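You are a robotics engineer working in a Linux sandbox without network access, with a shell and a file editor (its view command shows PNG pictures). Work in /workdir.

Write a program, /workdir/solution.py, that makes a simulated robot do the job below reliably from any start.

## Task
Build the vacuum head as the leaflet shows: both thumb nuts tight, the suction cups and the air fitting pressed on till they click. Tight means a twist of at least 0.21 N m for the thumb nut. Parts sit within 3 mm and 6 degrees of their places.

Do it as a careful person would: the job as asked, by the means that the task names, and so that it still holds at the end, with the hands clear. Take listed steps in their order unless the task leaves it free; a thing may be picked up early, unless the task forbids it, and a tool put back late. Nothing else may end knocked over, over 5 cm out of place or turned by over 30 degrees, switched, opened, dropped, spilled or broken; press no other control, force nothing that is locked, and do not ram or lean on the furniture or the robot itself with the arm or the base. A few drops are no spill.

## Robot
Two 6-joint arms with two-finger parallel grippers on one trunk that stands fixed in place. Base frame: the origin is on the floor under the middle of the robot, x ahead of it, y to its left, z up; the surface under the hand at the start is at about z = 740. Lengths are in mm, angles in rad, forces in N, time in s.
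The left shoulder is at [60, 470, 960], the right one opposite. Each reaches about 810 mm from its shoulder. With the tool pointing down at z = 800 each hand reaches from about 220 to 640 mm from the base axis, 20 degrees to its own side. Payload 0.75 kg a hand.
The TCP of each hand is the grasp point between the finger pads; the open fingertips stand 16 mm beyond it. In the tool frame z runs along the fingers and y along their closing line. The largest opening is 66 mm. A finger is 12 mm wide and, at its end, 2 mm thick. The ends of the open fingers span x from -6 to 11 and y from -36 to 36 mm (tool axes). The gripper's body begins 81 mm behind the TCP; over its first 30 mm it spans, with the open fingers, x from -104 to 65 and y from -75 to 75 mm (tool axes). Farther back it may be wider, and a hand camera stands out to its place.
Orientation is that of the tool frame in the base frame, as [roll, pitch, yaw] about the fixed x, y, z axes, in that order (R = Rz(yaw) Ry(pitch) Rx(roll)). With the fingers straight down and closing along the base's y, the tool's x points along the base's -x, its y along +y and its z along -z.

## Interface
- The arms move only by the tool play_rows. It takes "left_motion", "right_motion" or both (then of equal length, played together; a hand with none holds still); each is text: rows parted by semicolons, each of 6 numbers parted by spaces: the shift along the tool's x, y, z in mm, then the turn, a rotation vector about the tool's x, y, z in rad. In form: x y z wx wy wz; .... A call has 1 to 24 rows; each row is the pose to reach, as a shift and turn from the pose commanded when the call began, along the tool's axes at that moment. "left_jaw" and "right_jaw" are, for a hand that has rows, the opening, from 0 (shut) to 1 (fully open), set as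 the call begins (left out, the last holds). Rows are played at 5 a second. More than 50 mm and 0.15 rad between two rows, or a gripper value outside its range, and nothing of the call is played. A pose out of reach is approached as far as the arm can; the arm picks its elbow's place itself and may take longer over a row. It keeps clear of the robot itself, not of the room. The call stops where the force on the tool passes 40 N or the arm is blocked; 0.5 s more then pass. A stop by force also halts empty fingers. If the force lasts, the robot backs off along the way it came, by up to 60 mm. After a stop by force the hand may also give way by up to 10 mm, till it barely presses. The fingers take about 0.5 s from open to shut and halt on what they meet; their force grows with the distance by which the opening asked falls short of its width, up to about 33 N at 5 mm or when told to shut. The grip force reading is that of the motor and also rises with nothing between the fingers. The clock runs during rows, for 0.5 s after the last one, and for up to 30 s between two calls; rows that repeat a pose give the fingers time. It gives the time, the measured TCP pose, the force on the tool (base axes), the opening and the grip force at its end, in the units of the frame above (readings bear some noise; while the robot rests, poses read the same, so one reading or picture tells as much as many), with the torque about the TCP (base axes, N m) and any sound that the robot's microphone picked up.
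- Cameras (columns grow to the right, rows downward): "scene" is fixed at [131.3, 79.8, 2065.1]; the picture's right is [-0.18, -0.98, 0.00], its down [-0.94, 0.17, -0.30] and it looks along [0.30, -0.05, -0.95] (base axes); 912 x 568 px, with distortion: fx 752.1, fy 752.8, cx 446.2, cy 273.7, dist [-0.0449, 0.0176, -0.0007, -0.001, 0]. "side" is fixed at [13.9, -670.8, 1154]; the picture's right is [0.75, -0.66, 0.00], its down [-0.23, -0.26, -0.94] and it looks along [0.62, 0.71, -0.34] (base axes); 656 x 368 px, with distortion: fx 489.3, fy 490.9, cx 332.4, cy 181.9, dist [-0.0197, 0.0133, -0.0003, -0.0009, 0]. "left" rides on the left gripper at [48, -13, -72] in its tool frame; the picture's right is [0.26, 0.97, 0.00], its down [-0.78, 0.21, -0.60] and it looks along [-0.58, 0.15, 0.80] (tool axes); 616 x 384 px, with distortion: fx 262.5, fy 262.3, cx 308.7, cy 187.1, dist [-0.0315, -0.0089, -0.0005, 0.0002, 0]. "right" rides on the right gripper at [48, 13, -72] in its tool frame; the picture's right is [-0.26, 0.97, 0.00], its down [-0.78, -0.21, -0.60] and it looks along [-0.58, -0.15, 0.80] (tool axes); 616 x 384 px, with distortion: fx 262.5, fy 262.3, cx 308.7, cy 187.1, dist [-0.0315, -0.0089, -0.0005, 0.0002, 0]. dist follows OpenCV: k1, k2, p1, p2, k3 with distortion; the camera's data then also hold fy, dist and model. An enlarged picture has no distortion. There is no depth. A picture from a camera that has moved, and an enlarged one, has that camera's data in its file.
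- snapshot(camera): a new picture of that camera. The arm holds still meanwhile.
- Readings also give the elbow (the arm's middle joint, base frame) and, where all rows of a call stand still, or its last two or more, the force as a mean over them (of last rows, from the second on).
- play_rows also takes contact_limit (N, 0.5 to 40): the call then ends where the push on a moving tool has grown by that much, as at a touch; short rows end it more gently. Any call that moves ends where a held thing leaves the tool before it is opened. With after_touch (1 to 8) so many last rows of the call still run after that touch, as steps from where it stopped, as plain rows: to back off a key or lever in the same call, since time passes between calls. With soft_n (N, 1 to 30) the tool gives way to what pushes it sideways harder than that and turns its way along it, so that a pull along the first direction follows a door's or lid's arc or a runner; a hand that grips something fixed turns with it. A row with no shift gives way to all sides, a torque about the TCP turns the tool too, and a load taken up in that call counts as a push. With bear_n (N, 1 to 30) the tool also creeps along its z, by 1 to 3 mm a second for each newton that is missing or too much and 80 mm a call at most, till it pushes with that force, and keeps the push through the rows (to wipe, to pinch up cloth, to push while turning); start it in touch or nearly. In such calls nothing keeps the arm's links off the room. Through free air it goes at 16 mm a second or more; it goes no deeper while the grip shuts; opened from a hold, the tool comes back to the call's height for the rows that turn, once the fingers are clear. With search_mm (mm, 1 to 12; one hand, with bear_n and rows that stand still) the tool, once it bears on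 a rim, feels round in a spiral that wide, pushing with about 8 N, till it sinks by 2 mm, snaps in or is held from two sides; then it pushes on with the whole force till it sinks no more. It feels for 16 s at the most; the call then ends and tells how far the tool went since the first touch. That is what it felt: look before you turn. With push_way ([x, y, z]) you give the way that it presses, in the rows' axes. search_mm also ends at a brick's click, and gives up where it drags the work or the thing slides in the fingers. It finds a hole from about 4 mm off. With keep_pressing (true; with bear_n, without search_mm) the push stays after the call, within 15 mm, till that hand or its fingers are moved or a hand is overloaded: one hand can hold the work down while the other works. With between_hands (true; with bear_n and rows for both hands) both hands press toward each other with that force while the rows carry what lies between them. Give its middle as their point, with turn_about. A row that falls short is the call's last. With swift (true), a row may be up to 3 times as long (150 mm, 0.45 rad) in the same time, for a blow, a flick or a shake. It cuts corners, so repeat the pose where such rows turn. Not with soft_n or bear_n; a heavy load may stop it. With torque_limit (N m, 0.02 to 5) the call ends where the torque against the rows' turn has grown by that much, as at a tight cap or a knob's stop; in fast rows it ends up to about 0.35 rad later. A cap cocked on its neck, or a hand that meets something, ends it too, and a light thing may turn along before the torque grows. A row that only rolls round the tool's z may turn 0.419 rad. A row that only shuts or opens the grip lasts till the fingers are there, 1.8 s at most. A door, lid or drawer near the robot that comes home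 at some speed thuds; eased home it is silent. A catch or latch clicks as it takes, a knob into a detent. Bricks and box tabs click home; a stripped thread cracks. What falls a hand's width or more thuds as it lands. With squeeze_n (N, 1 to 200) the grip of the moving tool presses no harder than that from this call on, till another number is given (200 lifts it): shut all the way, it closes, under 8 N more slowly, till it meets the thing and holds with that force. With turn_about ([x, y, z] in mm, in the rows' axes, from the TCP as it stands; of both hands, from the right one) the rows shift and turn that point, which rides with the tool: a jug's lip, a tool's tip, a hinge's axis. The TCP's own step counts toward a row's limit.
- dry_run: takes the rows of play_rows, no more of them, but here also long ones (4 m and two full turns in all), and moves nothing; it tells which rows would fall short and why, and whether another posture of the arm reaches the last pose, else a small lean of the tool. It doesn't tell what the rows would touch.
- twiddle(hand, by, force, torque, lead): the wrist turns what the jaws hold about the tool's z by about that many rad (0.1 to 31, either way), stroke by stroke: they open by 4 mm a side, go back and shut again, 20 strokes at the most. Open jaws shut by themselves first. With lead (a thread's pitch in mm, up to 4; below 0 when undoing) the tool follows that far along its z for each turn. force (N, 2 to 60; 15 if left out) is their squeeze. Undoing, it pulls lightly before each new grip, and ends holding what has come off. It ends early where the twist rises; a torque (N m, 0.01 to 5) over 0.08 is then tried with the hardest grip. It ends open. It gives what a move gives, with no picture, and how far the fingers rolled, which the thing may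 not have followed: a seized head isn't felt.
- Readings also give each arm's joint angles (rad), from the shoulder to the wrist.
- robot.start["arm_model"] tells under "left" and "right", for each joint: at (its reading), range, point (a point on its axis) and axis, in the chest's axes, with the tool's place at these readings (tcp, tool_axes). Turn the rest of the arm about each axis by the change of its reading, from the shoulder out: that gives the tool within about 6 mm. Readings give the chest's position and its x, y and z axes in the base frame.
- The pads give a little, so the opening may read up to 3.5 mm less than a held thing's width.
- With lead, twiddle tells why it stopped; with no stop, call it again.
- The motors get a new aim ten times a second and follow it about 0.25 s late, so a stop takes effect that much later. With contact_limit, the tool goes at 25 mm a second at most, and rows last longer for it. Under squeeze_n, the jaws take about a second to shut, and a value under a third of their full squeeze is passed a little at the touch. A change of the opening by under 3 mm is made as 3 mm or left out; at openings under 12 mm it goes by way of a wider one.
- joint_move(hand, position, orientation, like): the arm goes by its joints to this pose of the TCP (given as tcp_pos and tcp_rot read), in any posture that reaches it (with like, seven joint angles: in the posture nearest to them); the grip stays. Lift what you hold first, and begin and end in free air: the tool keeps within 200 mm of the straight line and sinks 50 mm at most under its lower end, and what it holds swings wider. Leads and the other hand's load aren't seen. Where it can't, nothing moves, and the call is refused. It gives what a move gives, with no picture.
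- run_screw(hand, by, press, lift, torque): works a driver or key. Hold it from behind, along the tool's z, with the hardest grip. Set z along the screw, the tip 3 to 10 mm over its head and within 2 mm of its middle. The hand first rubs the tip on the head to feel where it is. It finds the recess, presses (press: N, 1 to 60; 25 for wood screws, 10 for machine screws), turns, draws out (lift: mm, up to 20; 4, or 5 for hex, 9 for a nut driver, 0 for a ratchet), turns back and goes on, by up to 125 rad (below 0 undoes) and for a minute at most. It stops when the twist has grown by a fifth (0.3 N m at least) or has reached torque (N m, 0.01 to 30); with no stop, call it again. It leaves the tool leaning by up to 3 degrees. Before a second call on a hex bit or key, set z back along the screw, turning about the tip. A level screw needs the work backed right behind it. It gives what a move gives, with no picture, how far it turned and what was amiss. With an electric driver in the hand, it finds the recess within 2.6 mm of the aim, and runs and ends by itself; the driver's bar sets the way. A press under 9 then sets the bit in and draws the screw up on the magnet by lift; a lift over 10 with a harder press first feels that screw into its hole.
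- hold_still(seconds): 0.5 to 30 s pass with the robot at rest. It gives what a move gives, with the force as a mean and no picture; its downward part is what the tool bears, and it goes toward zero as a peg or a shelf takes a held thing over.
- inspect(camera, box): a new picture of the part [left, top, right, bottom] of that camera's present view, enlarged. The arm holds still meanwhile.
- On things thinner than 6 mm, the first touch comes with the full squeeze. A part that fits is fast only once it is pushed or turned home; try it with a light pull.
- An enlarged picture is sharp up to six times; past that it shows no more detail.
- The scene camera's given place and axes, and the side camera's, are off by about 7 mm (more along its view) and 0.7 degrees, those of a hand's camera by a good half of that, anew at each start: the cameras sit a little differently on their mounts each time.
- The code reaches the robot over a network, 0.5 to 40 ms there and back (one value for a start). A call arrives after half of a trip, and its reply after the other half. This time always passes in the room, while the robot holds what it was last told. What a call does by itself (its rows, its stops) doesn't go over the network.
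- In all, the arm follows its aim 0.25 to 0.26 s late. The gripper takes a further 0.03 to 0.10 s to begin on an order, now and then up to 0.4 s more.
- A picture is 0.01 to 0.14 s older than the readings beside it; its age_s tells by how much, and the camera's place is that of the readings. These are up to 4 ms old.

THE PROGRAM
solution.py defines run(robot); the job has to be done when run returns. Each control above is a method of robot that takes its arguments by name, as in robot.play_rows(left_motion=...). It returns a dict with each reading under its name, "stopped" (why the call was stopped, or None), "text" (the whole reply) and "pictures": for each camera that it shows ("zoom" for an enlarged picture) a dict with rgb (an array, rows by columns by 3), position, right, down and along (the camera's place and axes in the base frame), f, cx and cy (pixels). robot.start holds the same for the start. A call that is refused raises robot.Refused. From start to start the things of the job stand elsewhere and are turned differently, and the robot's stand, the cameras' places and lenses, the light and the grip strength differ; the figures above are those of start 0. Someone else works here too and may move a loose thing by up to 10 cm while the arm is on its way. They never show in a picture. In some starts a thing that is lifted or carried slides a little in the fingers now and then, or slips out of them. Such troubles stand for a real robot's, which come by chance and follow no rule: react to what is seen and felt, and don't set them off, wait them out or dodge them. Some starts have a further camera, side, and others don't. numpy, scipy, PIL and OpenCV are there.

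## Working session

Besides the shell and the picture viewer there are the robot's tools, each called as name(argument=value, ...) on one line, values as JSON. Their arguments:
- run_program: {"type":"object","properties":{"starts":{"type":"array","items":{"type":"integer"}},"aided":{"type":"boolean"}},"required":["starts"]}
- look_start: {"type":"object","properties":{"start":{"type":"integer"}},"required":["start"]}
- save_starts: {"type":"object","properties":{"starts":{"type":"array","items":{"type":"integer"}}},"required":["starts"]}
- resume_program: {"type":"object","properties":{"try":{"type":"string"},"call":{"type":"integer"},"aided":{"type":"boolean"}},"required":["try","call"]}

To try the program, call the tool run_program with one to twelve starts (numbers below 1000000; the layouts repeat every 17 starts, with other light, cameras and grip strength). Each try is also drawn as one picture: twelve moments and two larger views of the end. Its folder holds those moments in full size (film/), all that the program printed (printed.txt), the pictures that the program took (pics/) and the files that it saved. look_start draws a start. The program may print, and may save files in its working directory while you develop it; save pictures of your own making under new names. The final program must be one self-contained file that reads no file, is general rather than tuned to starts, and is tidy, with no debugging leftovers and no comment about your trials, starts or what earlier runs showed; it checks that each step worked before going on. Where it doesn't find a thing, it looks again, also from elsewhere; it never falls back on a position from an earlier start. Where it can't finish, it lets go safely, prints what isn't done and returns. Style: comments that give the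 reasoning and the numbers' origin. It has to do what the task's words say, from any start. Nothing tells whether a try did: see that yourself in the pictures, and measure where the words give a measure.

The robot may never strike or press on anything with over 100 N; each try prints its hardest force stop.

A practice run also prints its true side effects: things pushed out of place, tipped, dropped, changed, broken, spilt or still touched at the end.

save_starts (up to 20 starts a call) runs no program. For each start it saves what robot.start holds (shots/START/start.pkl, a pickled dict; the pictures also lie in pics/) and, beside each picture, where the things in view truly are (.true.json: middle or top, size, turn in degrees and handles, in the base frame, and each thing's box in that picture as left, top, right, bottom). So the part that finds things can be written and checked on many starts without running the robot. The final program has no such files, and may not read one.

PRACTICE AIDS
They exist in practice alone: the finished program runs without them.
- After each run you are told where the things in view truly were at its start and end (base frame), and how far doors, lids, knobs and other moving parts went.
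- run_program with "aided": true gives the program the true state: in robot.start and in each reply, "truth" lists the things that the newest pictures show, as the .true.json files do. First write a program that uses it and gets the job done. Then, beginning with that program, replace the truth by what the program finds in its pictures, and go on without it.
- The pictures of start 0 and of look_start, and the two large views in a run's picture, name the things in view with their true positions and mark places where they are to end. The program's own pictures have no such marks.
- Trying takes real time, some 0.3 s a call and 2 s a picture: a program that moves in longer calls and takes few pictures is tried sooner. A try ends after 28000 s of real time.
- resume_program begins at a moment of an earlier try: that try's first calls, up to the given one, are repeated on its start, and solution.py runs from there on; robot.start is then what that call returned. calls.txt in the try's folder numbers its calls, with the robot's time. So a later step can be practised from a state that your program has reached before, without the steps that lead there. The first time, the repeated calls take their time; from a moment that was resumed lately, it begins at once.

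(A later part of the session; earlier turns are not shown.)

```bash
cd /workdir/dev; cat a_geom.py b_shapes.py c_fit.py
```

```text
import functools
import math

import cv2
import numpy as np
from scipy.ndimage import gaussian_filter1d
from scipy.spatial import ConvexHull, cKDTree
from scipy.spatial.transform import Rotation

# ---------------------------------------------------------------- geometry
# Poses are 4x4 matrices, lengths mm, angles rad unless a name says degrees.

TABLE_Z = 740.0
DEG = math.pi / 180
UP = np.array([0.0, 0.0, 1.0])


def rot(vector):
    return cv2.Rodrigues(np.asarray(vector, float))[0]


def rot_vector(matrix):
    return Rotation.from_matrix(matrix).as_rotvec()


def pose(place=(0, 0, 0), turn=None):
    out = np.eye(4)
    out[:3, 3] = place
    if turn is not None:
        out[:3, :3] = turn
    return out


def flat_pose(x, y, z, yaw=0.0):
    return pose((x, y, z), rot((0, 0, yaw)))


def inverse(T):
    return pose(-T[:3, :3].T @ T[:3, 3], T[:3, :3].T)


def apply(T, points):
    return np.asarray(points, float) @ T[:3, :3].T + T[:3, 3]


def difference(A, B):
    """Shift and rotation vector, in base axes, that take pose B to pose A."""
    return np.r_[A[:3, 3] - B[:3, 3], rot_vector(A[:3, :3] @ B[:3, :3].T)]


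def nudged(T, step):
    """T shifted by step[:3] and turned about its own origin by step[3:] (base axes)."""
    return pose(T[:3, 3] + step[:3], rot(step[3:]) @ T[:3, :3])


def shifted(T, x=0.0, y=0.0, z=0.0):
    return pose(T[:3, 3] + (x, y, z), T[:3, :3])


def yaw_of(T):
    return math.atan2(T[1, 0], T[0, 0])


def tilt_of(T):
    return math.acos(min(1.0, max(-1.0, T[2, 2])))


def wrap(angle, period=2 * math.pi):
    return (angle + period / 2) % period - period / 2


def norm(vector):
    return float(np.linalg.norm(vector))


def skew(v):
    return np.array([[0, -v[2], v[1]], [v[2], 0, -v[0]], [-v[1], v[0], 0]])


def grid(xs, ys, zs):
    return np.stack(np.meshgrid(xs, ys, zs), -1).reshape(-1, 3).astype(float)


class Picture:
    """An undistorted picture with its pinhole camera; `pose` is the camera's as the robot gives it."""

    def __init__(self, data):
        rgb = np.ascontiguousarray(data["rgb"])
        self.K = np.array([[data["f"], 0, data["cx"]], [0, data.get("fy", data["f"]), data["cy"]], [0, 0, 1.0]])
        if data.get("dist") is not None:
            size = rgb.shape[1::-1]
            maps = cv2.initUndistortRectifyMap(self.K, np.asarray(data["dist"], float), None, self.K, size, cv2.CV_32FC1)
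            rgb = cv2.remap(rgb, *maps, cv2.INTER_CUBIC, borderMode=cv2.BORDER_REPLICATE)
        self.rgb = rgb.astype(np.float32)
        self.height, self.width = rgb.shape[:2]
        self.f = float(data["f"])
        axes = np.array([data["right"], data["down"], data["along"]], float).T
        self.pose = pose(data["position"], Rotation.from_matrix(axes).as_matrix())

    def project(self, in_camera):
        depth = np.maximum(in_camera[..., 2:], 1.0)
        return in_camera[..., :2] / depth * np.diag(self.K)[:2] + self.K[:2, 2]

    def rays(self, pixels):
        flat = (np.asarray(pixels, float) - self.K[:2, 2]) / np.diag(self.K)[:2]
        return np.concatenate([flat, np.ones(flat.shape[:-1] + (1,))], -1)

    def inside(self, pixels, margin=0):
        return ((pixels >= margin) & (pixels <= (self.width - 1 - margin, self.height - 1 - margin))).all(-1)


# ---------------------------------------------------------------- shapes
# Each shape has its origin in the middle of its foot, x along its length, z up.
# The dimensions are measured on enlarged pictures of the parts.

class Shape:
    """Convex solids, which hide what is behind them, and the edges that a picture shows."""

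    def __init__(self, colour=None):
        self.colour = colour
        self.solids, self.lines, self.arcs, self.cones = [], [], [], []

    def solid(self, corners):
        corners = np.asarray(corners, float)
        self.solids.append((corners, np.unique(ConvexHull(corners).equations.round(5), axis=0)))
        self.corners = np.vstack([c for c, _ in self.solids])
        self.low, self.high = self.corners.min(0), self.corners.max(0)
        self.middle = (self.low + self.high) / 2
        self.radius = float(np.hypot(*self.corners[:, :2].T).max())
        return self

    def prism(self, outline, z0, z1, upright_edges=True):
        for (x, y), (u, v) in zip(outline, np.roll(outline, 1, 0)):
            self.lines += [((x, y, z), (u, v, z)) for z in (z0, z1)]
            if upright_edges:
                self.lines.append(((x, y, z0), (x, y, z1)))
        return self.solid([(x, y, z) for x, y in outline for z in (z0, z1)])

    def slab(self, length, width, height):
        return self.prism(np.array([(1, 1), (-1, 1), (-1, -1), (1, -1)]) * (length / 2, width / 2), 0, height)

    def round(self, z0, r0, z1, r1=None, x=0.0, y=0.0, rims=(0, 1)):
        """An upright cylinder or cone; `rims` names its ends that show as edges (0 lower, 1 upper)."""
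        ends = ((z0, r0), (z1, r0 if r1 is None else r1))
        self.cones.append((x, y) + ends[0] + ends[1])
        for end in rims:
            self.ring(*ends[end], x, y)
        return self.solid([(x + u, y + v, z) for z, r in ends for u, v in polygon(r, 20)])

    def ring(self, z, r, x=0.0, y=0.0, start=0.0, end=2 * math.pi):
        self.arcs.append((x, y, z, r, start, end))
        return self

    def edges(self, eye, spacing):
        """Points along all edges and outlines as seen from `eye`, their tangents and their edge's number."""
        lines = list(self.lines)
        for x, y, z0, r0, z1, r1 in self.cones:
            cosine = (r0 + (r1 - r0) / (z1 - z0) * (eye[2] - z0)) / max(math.hypot(eye[0] - x, eye[1] - y), 1e-6)
            if abs(cosine) < 1:
                for side in (-1, 1):
                    a = math.atan2(eye[1] - y, eye[0] - x) + side * math.acos(cosine)
                    lines.append([(x + r * math.cos(a), y + r * math.sin(a), z) for z, r in ((z0, r0), (z1, r1))])
        curves = []
        for a, b in np.array(lines, float).reshape(-1, 2, 3):
            count = max(1, round(norm(b - a) / spacing))
            curves.append((a + np.outer((np.arange(count) + 0.5) / count, b - a), np.tile((b - a) / norm(b - a), (count, 1))))
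        for x, y, z, r, start, end in self.arcs:
            count = max(6, round(r * (end - start) / spacing))
            a = start + (np.arange(count) + 0.5) / count * (end - start)
            curves.append((np.c_[x + r * np.cos(a), y + r * np.sin(a), 0 * a + z], np.c_[-np.sin(a), np.cos(a), 0 * a]))
        numbers = np.concatenate([np.full(len(p), i) for i, (p, _) in enumerate(curves)])
        return np.vstack([p for p, _ in curves]), np.vstack([t for _, t in curves]), numbers

    def hides(self, points, eye, grow):
        """Which points lie behind or inside the shape, grown by `grow`, as seen from `eye`."""
        hidden = np.zeros(len(points), bool)
        sight = eye - points
        along = np.clip(((self.middle - points) * sight).sum(1) / (sight ** 2).sum(1), 0, 1)
        near = np.linalg.norm(points + along[:, None] * sight - self.middle, axis=1) < norm(self.high - self.middle) + 2
        for _, planes in self.solids:
            start = points[near] @ planes[:, :3].T + planes[:, 3] - grow
            slope = sight[near] @ planes[:, :3].T + 1e-12
            crossing = -start / slope
            enters = np.where(slope < 0, crossing, 0).max(1, initial=0)
            leaves = np.where(slope > 0, crossing, 1).min(1, initial=1)
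            hidden[near] |= enters < leaves
        return hidden


def polygon(radius, sides):
    a = np.arange(sides) * 2 * math.pi / sides
    return radius * np.c_[np.cos(a), np.sin(a)]


STUDS = (-78.0, 78.0)                # along the flange
GUIDES = (-32.0, 0.0, 32.0)          # the plungers' holes, along the block
SOCKETS = (-63.0, -21.0, 21.0, 63.0)  # along the holder: three plungers, then the fitting
BOSS_Y, BOSS_TOP = -41.0, 25.8
FLANGE_TOP, STUD_TOP = 12.0, 58.0
BLOCK_HEIGHT, KEEPER_HEIGHT, NUT_HEIGHT = 24.0, 10.0, 16.0
PLUNGER_HEIGHT, NIPPLE = 58.0, 8.0
SPIGOT = 12.0                        # the fitting's thin end


def flange_shape():
    """A bar across a 24-sided disc whose upper rim is broken; of each, only the edges outside the other show."""
    shape = Shape("pale").slab(191, 51, FLANGE_TOP - 0.3)
    shape.lines = [(a, b) for a, b in shape.lines if a[0] == b[0]]
    discs = (polygon(56, 24), 0), (polygon(55.5, 24), FLANGE_TOP - 0.5)
    shape.solid([(x, y, z) for disc, z in discs for x, y in disc])
    for disc, z in discs:
        side = np.vstack([(95.5, 25.5), (49.5, 25.5), disc[2:11], (-49.5, 25.5), (-95.5, 25.5)])
        shape.lines += [((*a * sign, z), (*b * sign, z)) for a, b in zip(side, side[1:]) for sign in (-1, 1)]
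    for degrees in (50, 90, 130, 230, 310):
        shape.ring(FLANGE_TOP, 3.45, 45 * math.cos(degrees * DEG), 45 * math.sin(degrees * DEG))
    for x in STUDS:
        shape.round(FLANGE_TOP, 4, STUD_TOP - 2.5, x=x, rims=(0,)).round(STUD_TOP - 2.5, 4, STUD_TOP, 3.0, x=x, rims=(1,))
    return shape.round(FLANGE_TOP, 11, BOSS_TOP, y=BOSS_Y).ring(BOSS_TOP, 4.2, y=BOSS_Y)


def plate_shape(colour, width, height, guide_radius):
    shape = Shape(colour).slab(188, width, height)
    for x in STUDS:
        shape.ring(height, 4.5, x)
    for x in GUIDES:
        shape.ring(height, guide_radius, x)
    return shape


SHAPES = {
    "flange": flange_shape(),
    "block": plate_shape("green", 44, BLOCK_HEIGHT, 8.25),
    "keeper": plate_shape("dark", 30, KEEPER_HEIGHT, 6.55),
    "holder": Shape("grey").slab(170, 50, 20),
    "plunger": Shape("brass").round(0, 8, 23.5).round(23.5, 6, 48.5, rims=()).round(48.5, 6, 50, 4.8, rims=(1,))
    .round(50, 3.5, 56.5, rims=()).round(56.5, 3.5, PLUNGER_HEIGHT, 2.4, rims=(1,)),
    "nut": Shape("red").prism(polygon(14, 12), 4.8, NUT_HEIGHT, False).round(4.8, 13.7, NUT_HEIGHT, rims=())
    .ring(NUT_HEIGHT, 4.4).round(0, 8, 4.8, rims=(0,)).ring(0, 4.4),
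    "cup": Shape("blue").round(0, 8, 10, rims=(0,)).round(10, 8, 13.3, 11, rims=(1,)).round(13.3, 11, 17, 6.5, rims=())
    .round(17, 6.5, 23, 11, rims=(1,)),
    "fitting": Shape().round(0, 4, SPIGOT, rims=(0,)).round(SPIGOT, 8, 32).round(33.5, 7.5, 37).ring(37, 3),
}


def finger_shape(side):
    """One finger in the tool frame with the jaws shut (side -1 or 1), measured in the hand pictures.
    Its three straight edges near the tip show where the camera sits on its mount."""
    shape = Shape()
    mirror = np.array([1, side, 1])
    tip = np.array([(0.2, 0, 15.8), (10, 0, 15.8), (0.2, 2, 15.8), (10, 2, 15.8)])
    shape.solid(np.vstack([tip, [(19.6, 4.5, -32), (19.6, 23, -32), (-27, 7.5, -60), (-27, 35, -60)]]) * mirror)
    shape.solid(np.array([(x, y, z) for y in (6, 32) for x, z in
                          ((14, -26), (23, -33), (27, -40), (26, -47), (-5, -75), (-27, -60))]) * mirror)
    shape.lines = [(a * mirror, b * mirror) for a, b in np.array(
        [(tip[0], tip[1]), (tip[0], (-16.3, 4.5, -30)), (tip[3], (15.6, 14.2, -12))])]
    return shape


FINGERS = {side: finger_shape(side) for side in (-1, 1)}


# ---------------------------------------------------------------- fitting shapes to a picture

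class Thing:
    """Something with a pose: a part, a finger, a camera."""

    def __init__(self, kind, T, shape=None):
        self.kind, self.pose, self.shape = kind, T, shape or SHAPES.get(kind)
        self.expected = self.matched = 0  # edge points that the last picture should show, and did

    @property
    def place(self):
        return self.pose[:3, 3]

    @property
    def middle(self):
        return apply(self.pose, self.shape.middle)

    @property
    def support(self):
        return self.matched / max(1, self.expected)


def spread(shift, turn_degrees):
    """Six standard deviations from a shift and a turn, each one number or three."""
    return np.r_[np.broadcast_to(shift, 3), np.broadcast_to(turn_degrees, 3) * DEG]


class Tie:
    """What is known before the picture: `thing` lies at `offset` from `base` (None: the base frame),
    within `sigma` in the axes of `base`."""

    def __init__(self, thing, base, sigma, offset=None):
        self.thing, self.base, self.sigma = thing, base, sigma
        if offset is None:
            offset = inverse(base.pose) @ thing.pose if base else thing.pose.copy()
        self.offset = offset


class Edges:
    """The edge points of the things that a camera should see, and the edges that its picture has near them."""

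    def __init__(self, picture, camera, things, screens, spacing):
        self.picture, self.camera, self.things = picture, camera, things
        eye = camera.place
        parts = []
        for i, thing in enumerate(things):
            step = spacing * max(norm(thing.middle - eye) - 20, 40) / picture.f
            points, tangents, numbers = thing.shape.edges(apply(inverse(thing.pose), eye), step)
            parts.append((points, tangents, numbers + 1000 * i, np.full(len(points), i)))
        self.points, self.tangents, self.curve, self.owner = (np.concatenate(p) for p in zip(*parts))
        self.project()
        self.keep(picture.inside(self.pixels, 4) & (self.depth > 20))
        hidden = np.zeros(len(self.points), bool)
        for thing, grow in [(t, -0.25) for t in things] + [(t, 0.6) for t in screens]:
            back = inverse(thing.pose)
            hidden |= thing.shape.hides(apply(back, self.world), apply(back, eye), grow)
        self.keep(~hidden)
        # Two edges side by side within 2.5 px blur into one that belongs to neither.
        a, b = cKDTree(self.pixels).query_pairs(2.5, output_type="ndarray").T
        offset = self.pixels[a] - self.pixels[b]
        across = np.abs((offset * self.normals[a]).sum(1))
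        twin = (self.curve[a] != self.curve[b]) & (np.abs((self.normals[a] * self.normals[b]).sum(1)) > 0.9) & (across > 0.5)
        self.keep(~np.isin(np.arange(len(self.points)), np.r_[a[twin], b[twin]]))

    def keep(self, chosen):
        for name in ("points", "tangents", "curve", "owner", "world", "pixels", "normals", "depth"):
            setattr(self, name, getattr(self, name)[chosen])

    def project(self):
        poses = np.array([t.pose for t in self.things])[self.owner]
        self.world = np.einsum("nij,nj->ni", poses[:, :3, :3], self.points) + poses[:, :3, 3]
        back = inverse(self.camera.pose)
        seen = apply(back, self.world)
        self.depth, self.pixels = seen[:, 2], self.picture.project(seen)
        ahead = self.picture.project(apply(back, self.world + 0.01 * np.einsum("nij,nj->ni", poses[:, :3, :3], self.tangents)))
        along = (ahead - self.pixels) / (np.linalg.norm(ahead - self.pixels, axis=1, keepdims=True) + 1e-9)
        self.normals = np.c_[-along[:, 1], along[:, 0]]

    def search(self, reach):
        """Across each edge point, find the colour step that is both strong and near."""
        t = np.arange(-reach - 3, reach + 3.01, 0.5)
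        across = self.pixels[:, None] + t[:, None] * self.normals[:, None]
        along = np.c_[self.normals[:, 1], -self.normals[:, 0]][:, None]
        profile = sum(cv2.remap(self.picture.rgb, (across + s * along).astype(np.float32), None, cv2.INTER_LINEAR,
                                borderMode=cv2.BORDER_REPLICATE) for s in (-1.2, 0, 1.2)) / 3
        slope = np.linalg.norm(gaussian_filter1d(profile, 1.6, axis=1, order=1), axis=2) * 2
        strength = slope / (gaussian_filter1d(profile.mean(2), 3, axis=1) + 60)
        peak = (slope > np.roll(slope, 1, 1)) & (slope >= np.roll(slope, -1, 1)) & (np.abs(t) <= reach)
        score = np.where(peak & (slope > 4), np.sqrt(strength) * np.exp(-(t / reach) ** 2), 0)
        rows, best = np.arange(len(score)), score.argmax(1)
        before, at, after = (slope[rows, np.clip(best + k, 0, len(t) - 1)] for k in (-1, 0, 1))
        fine = t[best] + 0.25 * (before - after) / np.minimum(before - 2 * at + after, -1e-6)
        self.found = self.pixels + fine[:, None] * self.normals
        self.trust = np.where(score.max(1) > 0, np.clip(strength[rows, best] / 0.08, 0.1, 1), 0)

    def misses(self):
        return ((self.found - self.pixels) * self.normals).sum(1)


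def pixel_rows(picture, camera, world, normals, origins):
    """How far image points move along `normals` for a nudge of their thing, and for a nudge of the camera."""
    seen = apply(inverse(camera.pose), world)
    scaled = normals * np.diag(picture.K)[:2]
    pull = np.c_[scaled, -(scaled * seen[:, :2]).sum(1) / seen[:, 2]] / seen[:, 2:] @ camera.pose[:3, :3].T
    return np.c_[pull, np.cross(world - origins, pull)], -np.c_[pull, np.cross(world - camera.place, pull)]


def adjust(picture, camera, ties, owners, world, normals, misses, weights):
    """One Gauss-Newton step on the poses of all tied things. Returns their covariance."""
    free = list(dict.fromkeys(tie.thing for tie in ties))
    at = {thing: slice(6 * i, 6 * i + 6) for i, thing in enumerate(free)}
    rows = np.zeros((len(world), 6 * len(free)))
    for thing, mine in owners:
        own, cameras = pixel_rows(picture, camera, world[mine], normals[mine], thing.place)
        for part, values in ((thing, own), (camera, cameras)):
            if part in at:
                rows[mine, at[part]] = values
    matrix, side = rows.T @ (rows * weights[:, None]), rows.T @ (weights * misses)
    for tie in ties:
        frame = tie.base.pose if tie.base else np.eye(4)
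        scale = np.kron(np.eye(2), frame[:3, :3].T) / tie.sigma[:, None]
        block = np.zeros((6, 6 * len(free)))
        block[:, at[tie.thing]] = scale
        if tie.base in at:
            carry = np.eye(6)
            carry[:3, 3:] = -skew(tie.thing.place - tie.base.place)
            block[:, at[tie.base]] = -scale @ carry
        matrix += block.T @ block
        side += block.T @ scale @ difference(frame @ tie.offset, tie.thing.pose)
    covariance = np.linalg.inv(matrix)
    step = covariance @ side
    for thing in free:
        thing.pose = nudged(thing.pose, step[at[thing]])
        thing.doubt = np.sqrt(np.diag(covariance)[at[thing]])


def fit_edges(picture, camera, things, ties, screens=(), reaches=(6, 4, 2.5, 2)):
    """Move the tied poses till the things' edges lie on the picture's, searching ever closer (px)."""
    for thing in things:
        thing.expected = thing.matched = 0
    for reach in reaches:
        edges = Edges(picture, camera, things, screens, 2.5)
        if len(edges.points) < 10:
            return None
        edges.search(reach)
        owners = [(thing, edges.owner == i) for i, thing in enumerate(things)]
        for _ in range(3):
            # Neighbouring points share their errors (0.5 px of blur, 0.1 mm of shape), hence the factor 2.
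            sigma = np.hypot(0.5, 0.1 * picture.f / edges.depth)
            misses = edges.misses()
            weights = edges.trust / (1 + (misses / np.maximum(sigma, 0.3 * reach)) ** 2) ** 2 / (2 * sigma) ** 2
            adjust(picture, camera, ties, owners, edges.world, edges.normals, misses, weights)
            edges.project()
    good = (edges.trust > 0) & (np.abs(edges.misses()) < 2 * sigma)
    for thing, mine in owners:
        thing.expected, thing.matched = int(mine.sum()), int(good[mine].sum())
    return edges


@functools.lru_cache(maxsize=2)
def edge_maps(picture, blur):
    """How plainly each pixel lies on an edge, for twelve directions."""
    smooth = cv2.GaussianBlur(picture.rgb, (0, 0), blur)
    down, right = np.gradient(np.log(np.maximum(smooth, 0) + 60), axis=(0, 1))
    total = np.sqrt((down ** 2 + right ** 2).sum(2)) + 1e-6
    strength = np.tanh(total * blur / 0.04) * (total / cv2.dilate(total, np.ones((2 * int(blur) + 3,) * 2))) ** 2
    return np.array([strength * (np.linalg.norm(right * math.cos(a) + down * math.sin(a), axis=2) / total) ** 6
                     for a in np.arange(12) * math.pi / 12])


def hunt(picture, camera, things, screens, pivot, turns, shifts):
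    """Try every turn about `pivot` with every shift, and return the displacement of the things that
    lays most of their edges on edges of the same direction in the picture."""
    edges = Edges(picture, camera, things, screens, 2.5)
    if len(edges.points) < 20:
        return np.eye(4)
    edges.keep(np.unique(np.linspace(0, len(edges.points) - 1, 250).astype(int)))
    blur = max(1.1, round(1.2 * picture.f / np.median(edges.depth)) / 2)  # so that steps of 1.5 mm miss nothing
    maps = np.where(silhouettes(picture, camera.pose, screens) > 0, 0.25, edge_maps(picture, blur))
    maps = np.pad(maps, ((0, 0), (1, 1), (1, 1)), constant_values=0.25)
    direction = np.round(np.arctan2(edges.normals[:, 1], edges.normals[:, 0]) * 12 / math.pi).astype(int) % 12
    back, best = inverse(camera.pose), (-1, None)
    for turn in turns:
        seen = apply(back, (edges.world - pivot) @ rot(turn).T + pivot) + (shifts @ back[:3, :3].T)[:, None]
        pixels = np.clip(picture.project(seen) + 1.5, 0, (picture.width + 1, picture.height + 1)).astype(int)
        scores = maps[direction, pixels[..., 1], pixels[..., 0]].mean(1) - 0.003 * np.linalg.norm(shifts, axis=1) - 0.1 * norm(turn)
        if scores.max() > best[0]:
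            best = scores.max(), pose(pivot + shifts[scores.argmax()], rot(turn)) @ pose(-pivot)
    return best[1]
```

```bash
cd /workdir/dev; cat d_find.py e_arm.py
```

```text
# ---------------------------------------------------------------- finding things by colour

def colour_maps(picture, camera_pose):
    """For each colour of the parts, a mask of the picture. Colours are taken against the bench's own,
    which cancels the light and the camera's cast; the limits lie midway between the parts' colours."""
    x, y = np.meshgrid(np.arange(250, 650, 8.0), np.arange(-450, 450, 8.0))
    seen = apply(inverse(camera_pose), np.c_[x.ravel(), y.ravel(), np.full(x.size, TABLE_Z)])
    pixels = picture.project(seen)
    pixels = pixels[picture.inside(pixels) & (seen[:, 2] > 20)].astype(int)
    smooth = cv2.GaussianBlur(np.clip(picture.rgb, 0, 255), (0, 0), 0.8) + 10
    samples = smooth[pixels[:, 1], pixels[:, 0]] if len(pixels) > 50 else smooth[::8, ::8].reshape(-1, 3)
    samples = samples[samples.mean(1) > 0.6 * np.percentile(samples.mean(1), 75)]  # not the black fingers
    warmth = samples[:, 0] / samples[:, 2]
    bench = np.median(samples[warmth >= np.percentile(warmth, 30)], 0)  # nor the white and grey parts
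    level = np.log(smooth / bench)
    r, b, v = level[..., 0] - level[..., 1], level[..., 2] - level[..., 1], level[..., 1]
    neutral = (b - r > 0.13) & (b - r < 0.7) & (b > 0.03)
    return {"bench": (np.abs(r) < 0.1) & (np.abs(b - r) <= 0.13) & (v > -1.0),
            "green": (r < -0.1) & (b < -0.15),
            "blue": b - r >= 0.7,
            "red": (r > 0.22) & (b > -0.15),
            "brass": (r > 0.03) & (b < -0.2),
            "pale": neutral & (v > -0.75),
            "grey": neutral & (v > -1.1) & (v < 0.25),
            "dark": (v < -0.3) & (b - r > 0.03) & (b - r < 0.7)}


def draw(image, picture, to_camera, shape, value, origin=(0, 0)):
    """Fill the shape's silhouette."""
    for corners, _ in shape.solids:
        seen = apply(to_camera, corners)
        if seen[:, 2].min() > 5:
            pixels = np.clip(picture.project(seen) - origin, -2e4, 2e4)
            cv2.fillConvexPoly(image, cv2.convexHull(np.round(pixels * 16).astype(np.int32)), value, cv2.LINE_8, 4)


def silhouettes(picture, camera_pose, things):
    """For each pixel, the number (from 1) of the thing that it shows. Of two, the higher one is in front."""
    labels = np.zeros((picture.height, picture.width), np.uint8)
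    for i in np.argsort([thing.middle[2] for thing in things]):
        draw(labels, picture, inverse(camera_pose) @ things[i].pose, things[i].shape, int(i) + 1)
    return labels


def shift_scores(labels, number, colour, blind, reach):
    """How well one silhouette, shifted by up to `reach` px, is filled with its colour and rimmed by
    another: 1 at best. Returns the scores and the silhouette's middle, or None if too little shows."""
    inner = (labels == number) & ~blind
    rim = (cv2.dilate(inner.astype(np.uint8), np.ones((9, 9), np.uint8)) > 0) & (labels == 0) & ~blind
    if inner.sum() < 25 or rim.sum() < 25:
        return None
    x, y, w, h = cv2.boundingRect((inner | rim).astype(np.uint8))
    template = (inner / inner.sum() - rim / rim.sum())[y:y + h, x:x + w].astype(np.float32)
    evidence = np.pad(np.where(blind, 0.5, colour).astype(np.float32), reach, constant_values=0.5)
    scores = cv2.matchTemplate(evidence[y:y + h + 2 * reach, x:x + w + 2 * reach], template, cv2.TM_CCORR)
    return scores, np.argwhere(inner).mean(0)[::-1]


def align_roughly(picture, camera, things, screens, ties, turn_degrees):
    """Turn the camera, by up to so many degrees, till the silhouettes meet their colours, then fit all
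    tied poses to where each is found. Returns each thing's score; those out of view have none."""
    colours = colour_maps(picture, camera.pose)
    labels = silhouettes(picture, camera.pose, things)
    blind = silhouettes(picture, camera.pose, screens) > 0 if screens else np.zeros(labels.shape, bool)
    reach = int(1.8 * picture.f * turn_degrees * DEG) + 14
    steps = np.arange(-turn_degrees, turn_degrees + 0.01, 0.75) * DEG
    turns = np.stack(np.meshgrid(steps, steps, steps), -1).reshape(-1, 3)
    total, views = -0.3 * np.linalg.norm(turns, axis=1) / DEG / max(turn_degrees, 3), {}
    for number, thing in enumerate(things, 1):
        found = thing.shape.colour and shift_scores(labels, number, colours[thing.shape.colour], blind, reach)
        if found:
            scores, middle = found
            ray = picture.rays(middle)
            depth = max(40, apply(inverse(camera.pose) @ thing.pose, thing.shape.middle)[2])
            slack = int(min(14, 3 + 7 * picture.f / depth))  # the camera's place is off by some 7 mm as well
            shifts = np.clip(np.round(picture.project((ray + np.cross(turns, ray)) * 100) - middle), -reach, reach).astype(int) + reach
            eased = 0.7 * cv2.dilate(scores, np.ones((2 * slack + 1,) * 2)) + 0.3 * cv2.dilate(scores, np.ones((5, 5)))
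            total = total + np.maximum(eased[shifts[:, 1], shifts[:, 0]], 0.2)
            views[thing] = scores, middle, depth, slack, shifts
    result, sightings = {}, []
    for thing, (scores, middle, depth, slack, shifts) in views.items():
        low = np.maximum(shifts[total.argmax()] - slack, 0)
        _, result[thing], _, peak = cv2.minMaxLoc(scores[low[1]:low[1] + 2 * slack + 1, low[0]:low[0] + 2 * slack + 1])
        if result[thing] > 0.35:
            point = apply(inverse(thing.pose) @ camera.pose, picture.rays(middle) * depth)
            sightings.append((thing, point, middle + low + peak - reach, 1.5 + 0.02 * thing.shape.radius * picture.f / depth))
    for _ in range(4 if sightings else 0):
        world = np.repeat([apply(thing.pose, point) for thing, point, _, _ in sightings], 2, 0)
        misses = (np.array([s[2] for s in sightings]) - picture.project(apply(inverse(camera.pose), world[::2]))).ravel()
        owners = [(s[0], np.arange(len(world)) // 2 == i) for i, s in enumerate(sightings)]
        adjust(picture, camera, ties, owners, world, np.tile(np.eye(2), (len(sightings), 1)), misses,
               np.repeat([s[3] ** -2.0 for s in sightings], 2))
    return result


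# The part of the bench where things are looked for: all that the arms reach, and 10 cm more.
SEARCH_X, SEARCH_Y, CELL = (200, 790), (-560, 560), 2.0


def from_above(picture, camera_pose, mask, z, unseen=0.0):
    """A mask of the picture laid out on the level plane at height z; rows run along y, columns along x."""
    x, y = np.meshgrid(np.arange(*SEARCH_X, CELL), np.arange(*SEARCH_Y, CELL))
    seen = apply(inverse(camera_pose), np.stack([x, y, np.full(x.shape, z)], -1))
    pixels = np.where(seen[..., 2:] > 20, picture.project(seen), -9).astype(np.float32)
    return cv2.remap(mask.astype(np.float32), pixels, None, cv2.INTER_LINEAR, borderValue=unseen)


def footprint(outlines, half, grow=0):
    """Convex outlines filled, in cells, and grown by so many of them."""
    image = np.zeros((2 * half + 1,) * 2, np.uint8)
    for points in outlines:
        cv2.fillConvexPoly(image, cv2.convexHull(np.round((points / CELL + half) * 16).astype(np.int32)), 1, cv2.LINE_8, 4)
    return cv2.dilate(image, cv2.getStructuringElement(cv2.MORPH_ELLIPSE, (2 * grow + 1,) * 2)).astype(np.float32)


def find_on_bench(picture, camera_pose, own, bench, solids, count):
    """The likeliest places of some solids, as (score, place, yaw): their silhouette filled by the mask `own` and with
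    `bench` all round it. The leaflet's drawings have paper round them and so don't count."""
    z = np.mean(solids[0][:, 2])
    own, bench = (from_above(picture, camera_pose, mask, TABLE_Z + z, unseen) for mask, unseen in ((own, 0.3), (bench, 0.5)))
    slant = camera_pose[:2, 2] / -camera_pose[2, 2]  # how far the camera's view displaces what is 1 mm higher
    radius = np.hypot(*np.vstack(solids)[:, :2].T).max()
    best, best_yaw = np.full(own.shape, -9, np.float32), np.zeros(own.shape)
    for yaw in np.arange(-180, 0, 3) * DEG if radius > 20 else [0.0]:
        outlines = [(corners @ rot((0, 0, yaw)).T)[:, :2] + (corners[:, 2:] - z) * slant for corners in solids]
        half = int(np.abs(np.vstack(outlines)).max() / CELL) + 9
        inner, close, far = (footprint(outlines, half, grow) for grow in (0, 2, 7))
        ring = (far - close) / (far - close).sum()
        score = cv2.filter2D(own, -1, inner / inner.sum() - ring) * cv2.filter2D(bench, -1, ring)
        best_yaw[score > best] = yaw
        best = np.maximum(best, score)
    found = []
    for _ in range(count):
        _, score, _, (column, row) = cv2.minMaxLoc(best)
        found.append((score, np.array([SEARCH_X[0] + column * CELL, SEARCH_Y[0] + row * CELL]), best_yaw[row, column]))
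        cv2.circle(best, (column, row), int(min(1.6 * radius, 90) / CELL), -9, -1)
    return found


# ---------------------------------------------------------------- the arms

JOINTS = [0, 1, 3, 4, 5, 6]  # waist, shoulder, elbow, forearm, wrist, roll; the readings' third entry is idle
FULL_OPENING = 66.0
# A joint rests this far past its command under the arm's weight, and trails it by its play
# in the direction of its last move (rad). Both are first guesses, refined after every free move.
SAG = np.array([0, 0.020, 0.009, 0, 0.005, 0])
PLAY = np.array([0.004, 0.013, 0.007, 0.003, 0.003, 0.005])
STIFFNESS = np.array([43, 265, 227, 10.4, 37, 10.4]) * 1000  # N mm per rad of command beyond the play
READING_ERROR = np.array([0.7, 0.5, 0.8, 2.5, 2.0, 2.0]) * DEG  # typical, of each joint
STRAIGHT_ELBOW = 0.197  # the elbow's reading with the arm stretched


class Trouble(Exception):
    """A step did not work."""


def downward(heading, lean=0.0):
    """The tool pointing down with its camera looking along `heading`, the tip leaning that way by `lean`."""
    return rot((0, 0, heading)) @ rot((0, -lean, 0)) @ np.diag([-1.0, 1.0, -1.0])


def between(A, B, share):
    return nudged(A, share * difference(B, A))


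class Arm:
    """Moves the tool to true poses: it allows for what the readings miss, which the pictures
    tell, and for the joints' sag and play, which the readings tell."""

    def __init__(self, robot, side):
        self.robot, self.side = robot, side
        model, chest = robot.start["arm_model"][side], np.array(robot.start["chest position"])
        self.home, self.limits = np.array(model["at"])[JOINTS], np.array(model["range"])[JOINTS]
        self.points, self.axes = np.array(model["point"])[JOINTS] + chest, np.array(model["axis"])[JOINTS]
        self.axes /= np.linalg.norm(self.axes, axis=1, keepdims=True)
        self.home_pose = pose(model["tcp"] + chest, Rotation.from_matrix(np.array(model["tool_axes"]).T).as_matrix())
        self.shoulder = self.points[1]
        self.offsets, self.shift = np.zeros(6), np.zeros(3)  # true less read: joint angles, then what remains
        self.seen_at = None  # the joint angles at the last picture that bore these out
        self.slack = np.c_[-SAG, PLAY]  # command less reading = slack @ (1, way), for each joint
        self.slack_doubt = np.tile(np.diag([0.008, 0.003]) ** 2, (6, 1, 1))
        self.way = np.zeros(6)  # each joint's last direction
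        self.held, self.clicked = None, False
        self.read(robot.start)
        self.aim = self.q + self.slack[:, 0]  # the commanded joint angles, from which rows count
        self.mount = inverse(self.tool) @ Picture(robot.start["pictures"][side]).pose

    def forward(self, q):
        """The tool's pose at these joint angles, and its Jacobian."""
        T, axes, points = np.eye(4), np.zeros((6, 3)), np.zeros((6, 3))
        for i in range(6):
            axes[i], points[i] = T[:3, :3] @ self.axes[i], apply(T, self.points[i])
            turn = rot(self.axes[i] * (q[i] - self.home[i]))
            T = T @ pose(self.points[i] - turn @ self.points[i], turn)
        T = T @ self.home_pose
        return T, np.c_[np.cross(axes, T[:3, 3] - points), axes].T

    def backward(self, T, q):
        """The joint angles near q for a pose; None if it is out of reach."""
        for _ in range(25):
            now, jacobian = self.forward(q)
            step = np.linalg.lstsq(jacobian, difference(T, now), rcond=1e-7)[0]
            q = q + step / max(1, np.abs(step).max() / 0.3)
            q[2] = max(q[2], STRAIGHT_ELBOW + 0.05)
            if np.abs(step).max() < 1e-4:
                return q
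        return None

    def true_pose(self, q):
        return shifted(self.forward(q + self.offsets)[0], *self.shift)

    def joints_for(self, T, near=None, bend=0.25):
        """The readings at which the tool truly has this pose, with the elbow bent by at least `bend`
        and every joint a fifth of that off its stops. Plans ask for more of it than the moves that carry them out."""
        wrist = apply(T, (0, 0, -200)) - self.shoulder
        if norm(wrist) > 625:
            return None
        if near is None:
            waist = math.atan2(wrist[1], wrist[0])
            near = np.array([waist, 0.5, 1.2, 0, 1.2, wrap(waist - math.atan2(-T[0, 1], T[1, 1]))])
        q = self.backward(shifted(T, *-self.shift), near + self.offsets)
        if q is None or q[2] < STRAIGHT_ELBOW + bend or abs(q[3]) > 1.4:
            return None
        q = q - self.offsets
        return q if ((q > self.limits[:, 0] + bend / 5) & (q < self.limits[:, 1] - bend / 5)).all() else None

    def read(self, reply):
        self.reply = reply
        angles = np.array(reply[self.side + "_joint angles"])[JOINTS]
        read = pose(reply[self.side + "_tcp_pos"], Rotation.from_euler("xyz", reply[self.side + "_tcp_rot"]).as_matrix())
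        # The angles come in steps of 1.5 mrad, the pose with 0.3 mm of noise: their mean is better than either.
        from_pose = self.backward(read, angles)
        self.q = angles if from_pose is None else (angles + from_pose) / 2
        self.tool = self.true_pose(self.q)
        self.width, self.force = reply[self.side + "_width"], np.array(reply[self.side + "_force"])
        self.listen(reply)

    def listen(self, reply):
        self.clicked |= any(line.startswith("heard") and ("snap" in line or "click" in line)
                            for line in reply.get("text", "").splitlines())

    def correct(self, T):
        """A picture has shown that the tool is truly at T: share the error among its likely sources."""
        scale = np.r_[READING_ERROR, [3.0] * 3]
        for _ in range(3):
            sources = np.c_[self.forward(self.q + self.offsets)[1], np.eye(6)[:, :3]] * scale
            step = scale * np.linalg.lstsq(sources, difference(T, self.tool), rcond=None)[0]
            self.offsets, self.shift = self.offsets + step[:6], self.shift + step[6:]
            self.tool = self.true_pose(self.q)
        self.seen_at = self.q

    @property
    def adrift(self):
        """Whether the tool's pose has yet to be seen with the wrist bent anything like as it is now."""
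        return self.seen_at is None or np.abs(self.q - self.seen_at)[3:5].sum() > 1.4

    def doubt(self):
        """How well the tool's true pose is known: it fades with the way gone since the last picture."""
        if self.adrift:
            return spread(5, 3)
        gone = min(1.0, np.abs(self.q - self.seen_at) @ (2, 2, 1, 1, 1, 0.5))
        return spread(0.4 + 2.5 * gone, 0.15 + 0.5 * gone)

    def send(self, rows, **options):
        """Returns whether the rows ran to their end."""
        try:
            self.read(self.robot.play_rows(**{self.side + "_motion": rows}, **options))
        except self.robot.Refused as refusal:
            raise Trouble("the %s arm refused a move: %s" % (self.side, refusal))
        if self.reply["stopped"]:
            self.lose_aim()
        return not self.reply["stopped"]

    def play(self, aims, opening=None, free=True, **options):
        """Command a series of joint angles. In `free` air the outcome tells about sag and play."""
        before = self.q
        if opening is not None:
            options[self.side + "_jaw"] = float(np.clip(opening / FULL_OPENING, 0, 1))
        for first in range(0, len(aims), 24):
            back = inverse(self.forward(self.aim)[0])
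            rows = [difference(back @ self.forward(aim)[0], np.eye(4)) for aim in aims[first:first + 24]]
            text = "; ".join(" ".join("%.5f" % value for value in row) for row in rows)
            if not self.send(text, **options):
                return False
            self.aim = aims[first:first + 24][-1]
        if free:
            self.learn(self.q - before)
        return True

    def lose_aim(self):
        """After a stop or a call that steers by itself, the command lies somewhere near the reading."""
        self.aim, self.way, self.slack[:, 0] = self.q - SAG, np.zeros(6), -SAG
        self.slack_doubt[:, 0, 0] += 0.01 ** 2

    def learn(self, moved):
        """A Kalman step for each joint that slid, or should have: its command then lies at the play's edge."""
        self.slack_doubt[:, 0, 0] += (0.001 + 0.01 * min(0.6, np.abs(moved).sum())) ** 2
        for j in range(6):
            row = np.array([1, self.way[j]])
            surprise = self.aim[j] - self.q[j] - self.slack[j] @ row
            if moved[j] * self.way[j] > 0.002 or surprise * self.way[j] > 0:
                gain = self.slack_doubt[j] @ row / (row @ self.slack_doubt[j] @ row + 0.003 ** 2)
                self.slack[j] += gain * surprise
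                self.slack_doubt[j] -= np.outer(gain, row @ self.slack_doubt[j])
        self.slack[:, 1] = np.clip(self.slack[:, 1], 0.4 * PLAY, 2 * PLAY)
        # No joint sags 0.04 rad more than expected: beyond that it is the command that was misjudged.
        excess = self.slack[:, 0] - np.clip(self.slack[:, 0], -SAG - 0.04, -SAG + 0.04)
        self.aim, self.slack[:, 0] = self.aim - excess, self.slack[:, 0] - excess

    def follow(self, path, opening=None, free=True, **options):
        """Go through a series of readings, each joint's command leading by its play."""
        aims, last = [], self.q
        for q in path:
            self.way = np.where(np.abs(q - last) > 0.001, np.sign(q - last), self.way)
            last = np.where(np.abs(q - last) > 0.001, q, last)
            aims.append(q + self.slack[:, 0] + self.slack[:, 1] * self.way)
        return self.play(self.spaced(aims + aims[-1:]), opening, free, **options)

    def spaced(self, aims):
        """With commands put in between wherever two lie farther apart than rows may."""
        out = []
        for last, aim in zip([self.aim] + aims, aims):
            gap = difference(self.forward(aim)[0], self.forward(last)[0])
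            count = int(max(norm(gap[:3]) / 42, norm(gap[3:]) / 0.125)) + 1
            out += [last + (aim - last) * (i + 1) / count for i in range(count)]
        return out

    def line(self, start, q, goal, step):
        gap = difference(goal, start)
        count, path = int(max(norm(gap[:3]) / step, norm(gap[3:]) / 0.1)) + 1, []
        for i in range(count):
            q = self.joints_for(between(start, goal, (i + 1) / count), q, bend=0.1)
            if q is None:
                raise Trouble("the %s arm doesn't reach %s" % (self.side, goal[:3, 3].round()))
            path.append(q)
        return path

    def move(self, goal, step=15.0, opening=None, free=True, **options):
        """Along a straight line, `step` mm a row."""
        return self.follow(self.line(self.tool, self.q, goal, step), opening, free, **options)

    def swing(self, goal, opening=None):
        """By the joints, between two poses that are high enough; eased at both ends."""
        q = self.joints_for(goal, bend=0.1)
        if q is None:
            raise Trouble("the %s arm doesn't reach %s" % (self.side, goal[:3, 3].round()))
        count = int(max(norm(goal[:3, 3] - self.tool[:3, 3]) / 22, np.abs(q - self.q).max() / 0.09)) + 2
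        shares = (1 - np.cos(np.arange(1, count + 1) / count * math.pi)) / 2
        return self.follow([self.q + (q - self.q) * share for share in shares], opening)

    def inch(self, step, point, free=True, push=None):
        """Shift `point`, which rides with the tool, by a few millimetres and turn about the upright.
        The waist and the wrist have the least play, so they do the level part. The shoulder's play is
        14 mm of height: it moves only for more than a trifle, and is commanded `push` mm deeper."""
        jacobian = self.forward(self.q + self.offsets)[1]
        rows = np.vstack([jacobian[:3] - skew(point - self.tool[:3, 3]) @ jacobian[3:], jacobian[5]])
        turns_back = step[2] * self.way[1] > 0
        used, counts = ([0, 1, 4, 5], [0, 1, 2, 3]) if abs(step[2]) > (2 if turns_back else 0.8) or push is not None else ([0, 4, 5], [0, 1, 3])
        change = np.zeros(6)
        change[used] = np.linalg.solve(rows[np.ix_(counts, used)], step[counts])
        change[1] -= (push or 0) / rows[2, 1]
        active = np.abs(change) > (0.0005, 0, 0, 0, 0.0015, 0.003)
        # On turning back only 3/4 of the play is crossed at once, as overshooting would cost another turn.
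        crossed = np.where(change * self.way < 0, 0.75, 1.0)
        self.way = np.where(active, np.sign(change), self.way)
        aim = np.where(active, self.q + change + self.slack[:, 0] + self.slack[:, 1] * self.way * crossed, self.aim)
        aim[2], self.way[2] = self.q[2] + self.slack[2, 0], 0
        return self.play(self.spaced([aim]), free=free)

    def error(self, goal, point):
        """What `point` (tool frame) lacks in x, y and z, and the tool in its turn about the upright."""
        return np.r_[apply(goal, point) - apply(self.tool, point), difference(goal, self.tool)[5]]

    def settle(self, goal, point, across=1.0, height=2.0, turn=0.6 * DEG, tries=7, free=True):
        """Inch the tool till `point` (tool frame) lies where it does at `goal`."""
        for _ in range(tries):
            error = self.error(goal, point)
            if norm(error[:2]) < across and abs(error[2]) < height and abs(error[3]) < turn:
                return True
            self.inch(error, apply(self.tool, point), free)
        return False

    def sink(self, goal, point, contact=math.inf):
        """Straight down to `goal` in steps of 1.5 mm, so that the tool keeps its place within a millimetre and
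        presses only with some 6 N on what stops it. More than `contact` mm above the goal, a stall is
        taken for the shoulder's play. Returns whether it got there."""
        stalls = 0
        for _ in range(24):
            error = self.error(goal, point)
            if error[2] > -0.5 or stalls >= (3 if -error[2] < contact else 6):
                break
            self.inch(np.r_[error[:2], -1.5, error[3]], apply(self.tool, point), free=False, push=1.2 * stalls)
            stalls = stalls + 1 if self.error(goal, point)[2] - error[2] < 0.5 else 0
        return self.error(goal, point)[2] > -0.5

    def haul(self, goal):
        """Move against friction. Sideways the arm gives 10 mm for each newton, so what it trails is added on."""
        self.move(goal, step=6, free=False)
        q = self.line(self.tool, self.q, goal, 50)[-1]
        for _ in range(3):
            if self.reply["stopped"] or norm(goal[:2, 3] - self.tool[:2, 3]) < 3:
                break
            self.play(self.spaced([self.aim + (q - self.q) * share for share in (0.2, 0.4, 0.6, 0.8, 0.8)]), free=False)

    def press(self, goal, point, newtons):
        """Command `goal` and, on top of it, what the joints will yield under a downward push at `point`
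        (tool frame). So the push is upright, where a plainly deeper command would drag inward and tip the tool."""
        q = self.line(self.tool, self.q, goal, 50)[-1]
        T, jacobian = self.forward(q + self.offsets)
        force = -UP * newtons
        yields = jacobian.T @ np.r_[force, np.cross(T[:3, :3] @ point, force)] / STIFFNESS
        self.way = np.clip((q - self.q + yields) / 0.003, -1, 1)
        aim = q + yields + self.slack[:, 0] + self.slack[:, 1] * self.way
        return self.play(self.spaced([self.aim + (aim - self.aim) * share for share in (0.25, 0.5, 0.75, 1, 1)]), free=False)

    def relax(self):
        """Bring the command back to where the tool is, so that nothing springs when the fingers open."""
        middle, play = self.q + self.slack[:, 0], self.slack[:, 1]
        self.play(self.spaced([np.clip(self.aim, middle - 0.7 * play, middle + 0.7 * play)]), free=False)

    def jaws(self, opening, **options):
        self.play([self.aim] * 4, opening, free=False, **options)

    def roll(self, angle, step=0.4, **options):
        """Turn the last joint alone. Returns whether the whole turn was made."""
        count = max(1, math.ceil(abs(angle) / step))
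        text = "; ".join("0 0 0 0 0 %.4f" % (angle * min(1, (i + 1) / count)) for i in range(count + 1))
        self.way[5], self.aim = np.sign(angle), self.aim + np.eye(6)[5] * angle
        return self.send(text, **options)

    def twist(self):
        """The torque with which the tool screws in, N m."""
        return -float(np.array(self.reply[self.side + "_ft_torque"]) @ self.tool[:3, 2])

    def search(self, width, newtons):
        """The robot's own spiral search, pressing straight down."""
        self.send("; ".join(["0 0 0 0 0 0"] * 5), bear_n=newtons, search_mm=width, push_way=list(self.tool[:3, :3].T @ -UP))
        self.lose_aim()
```

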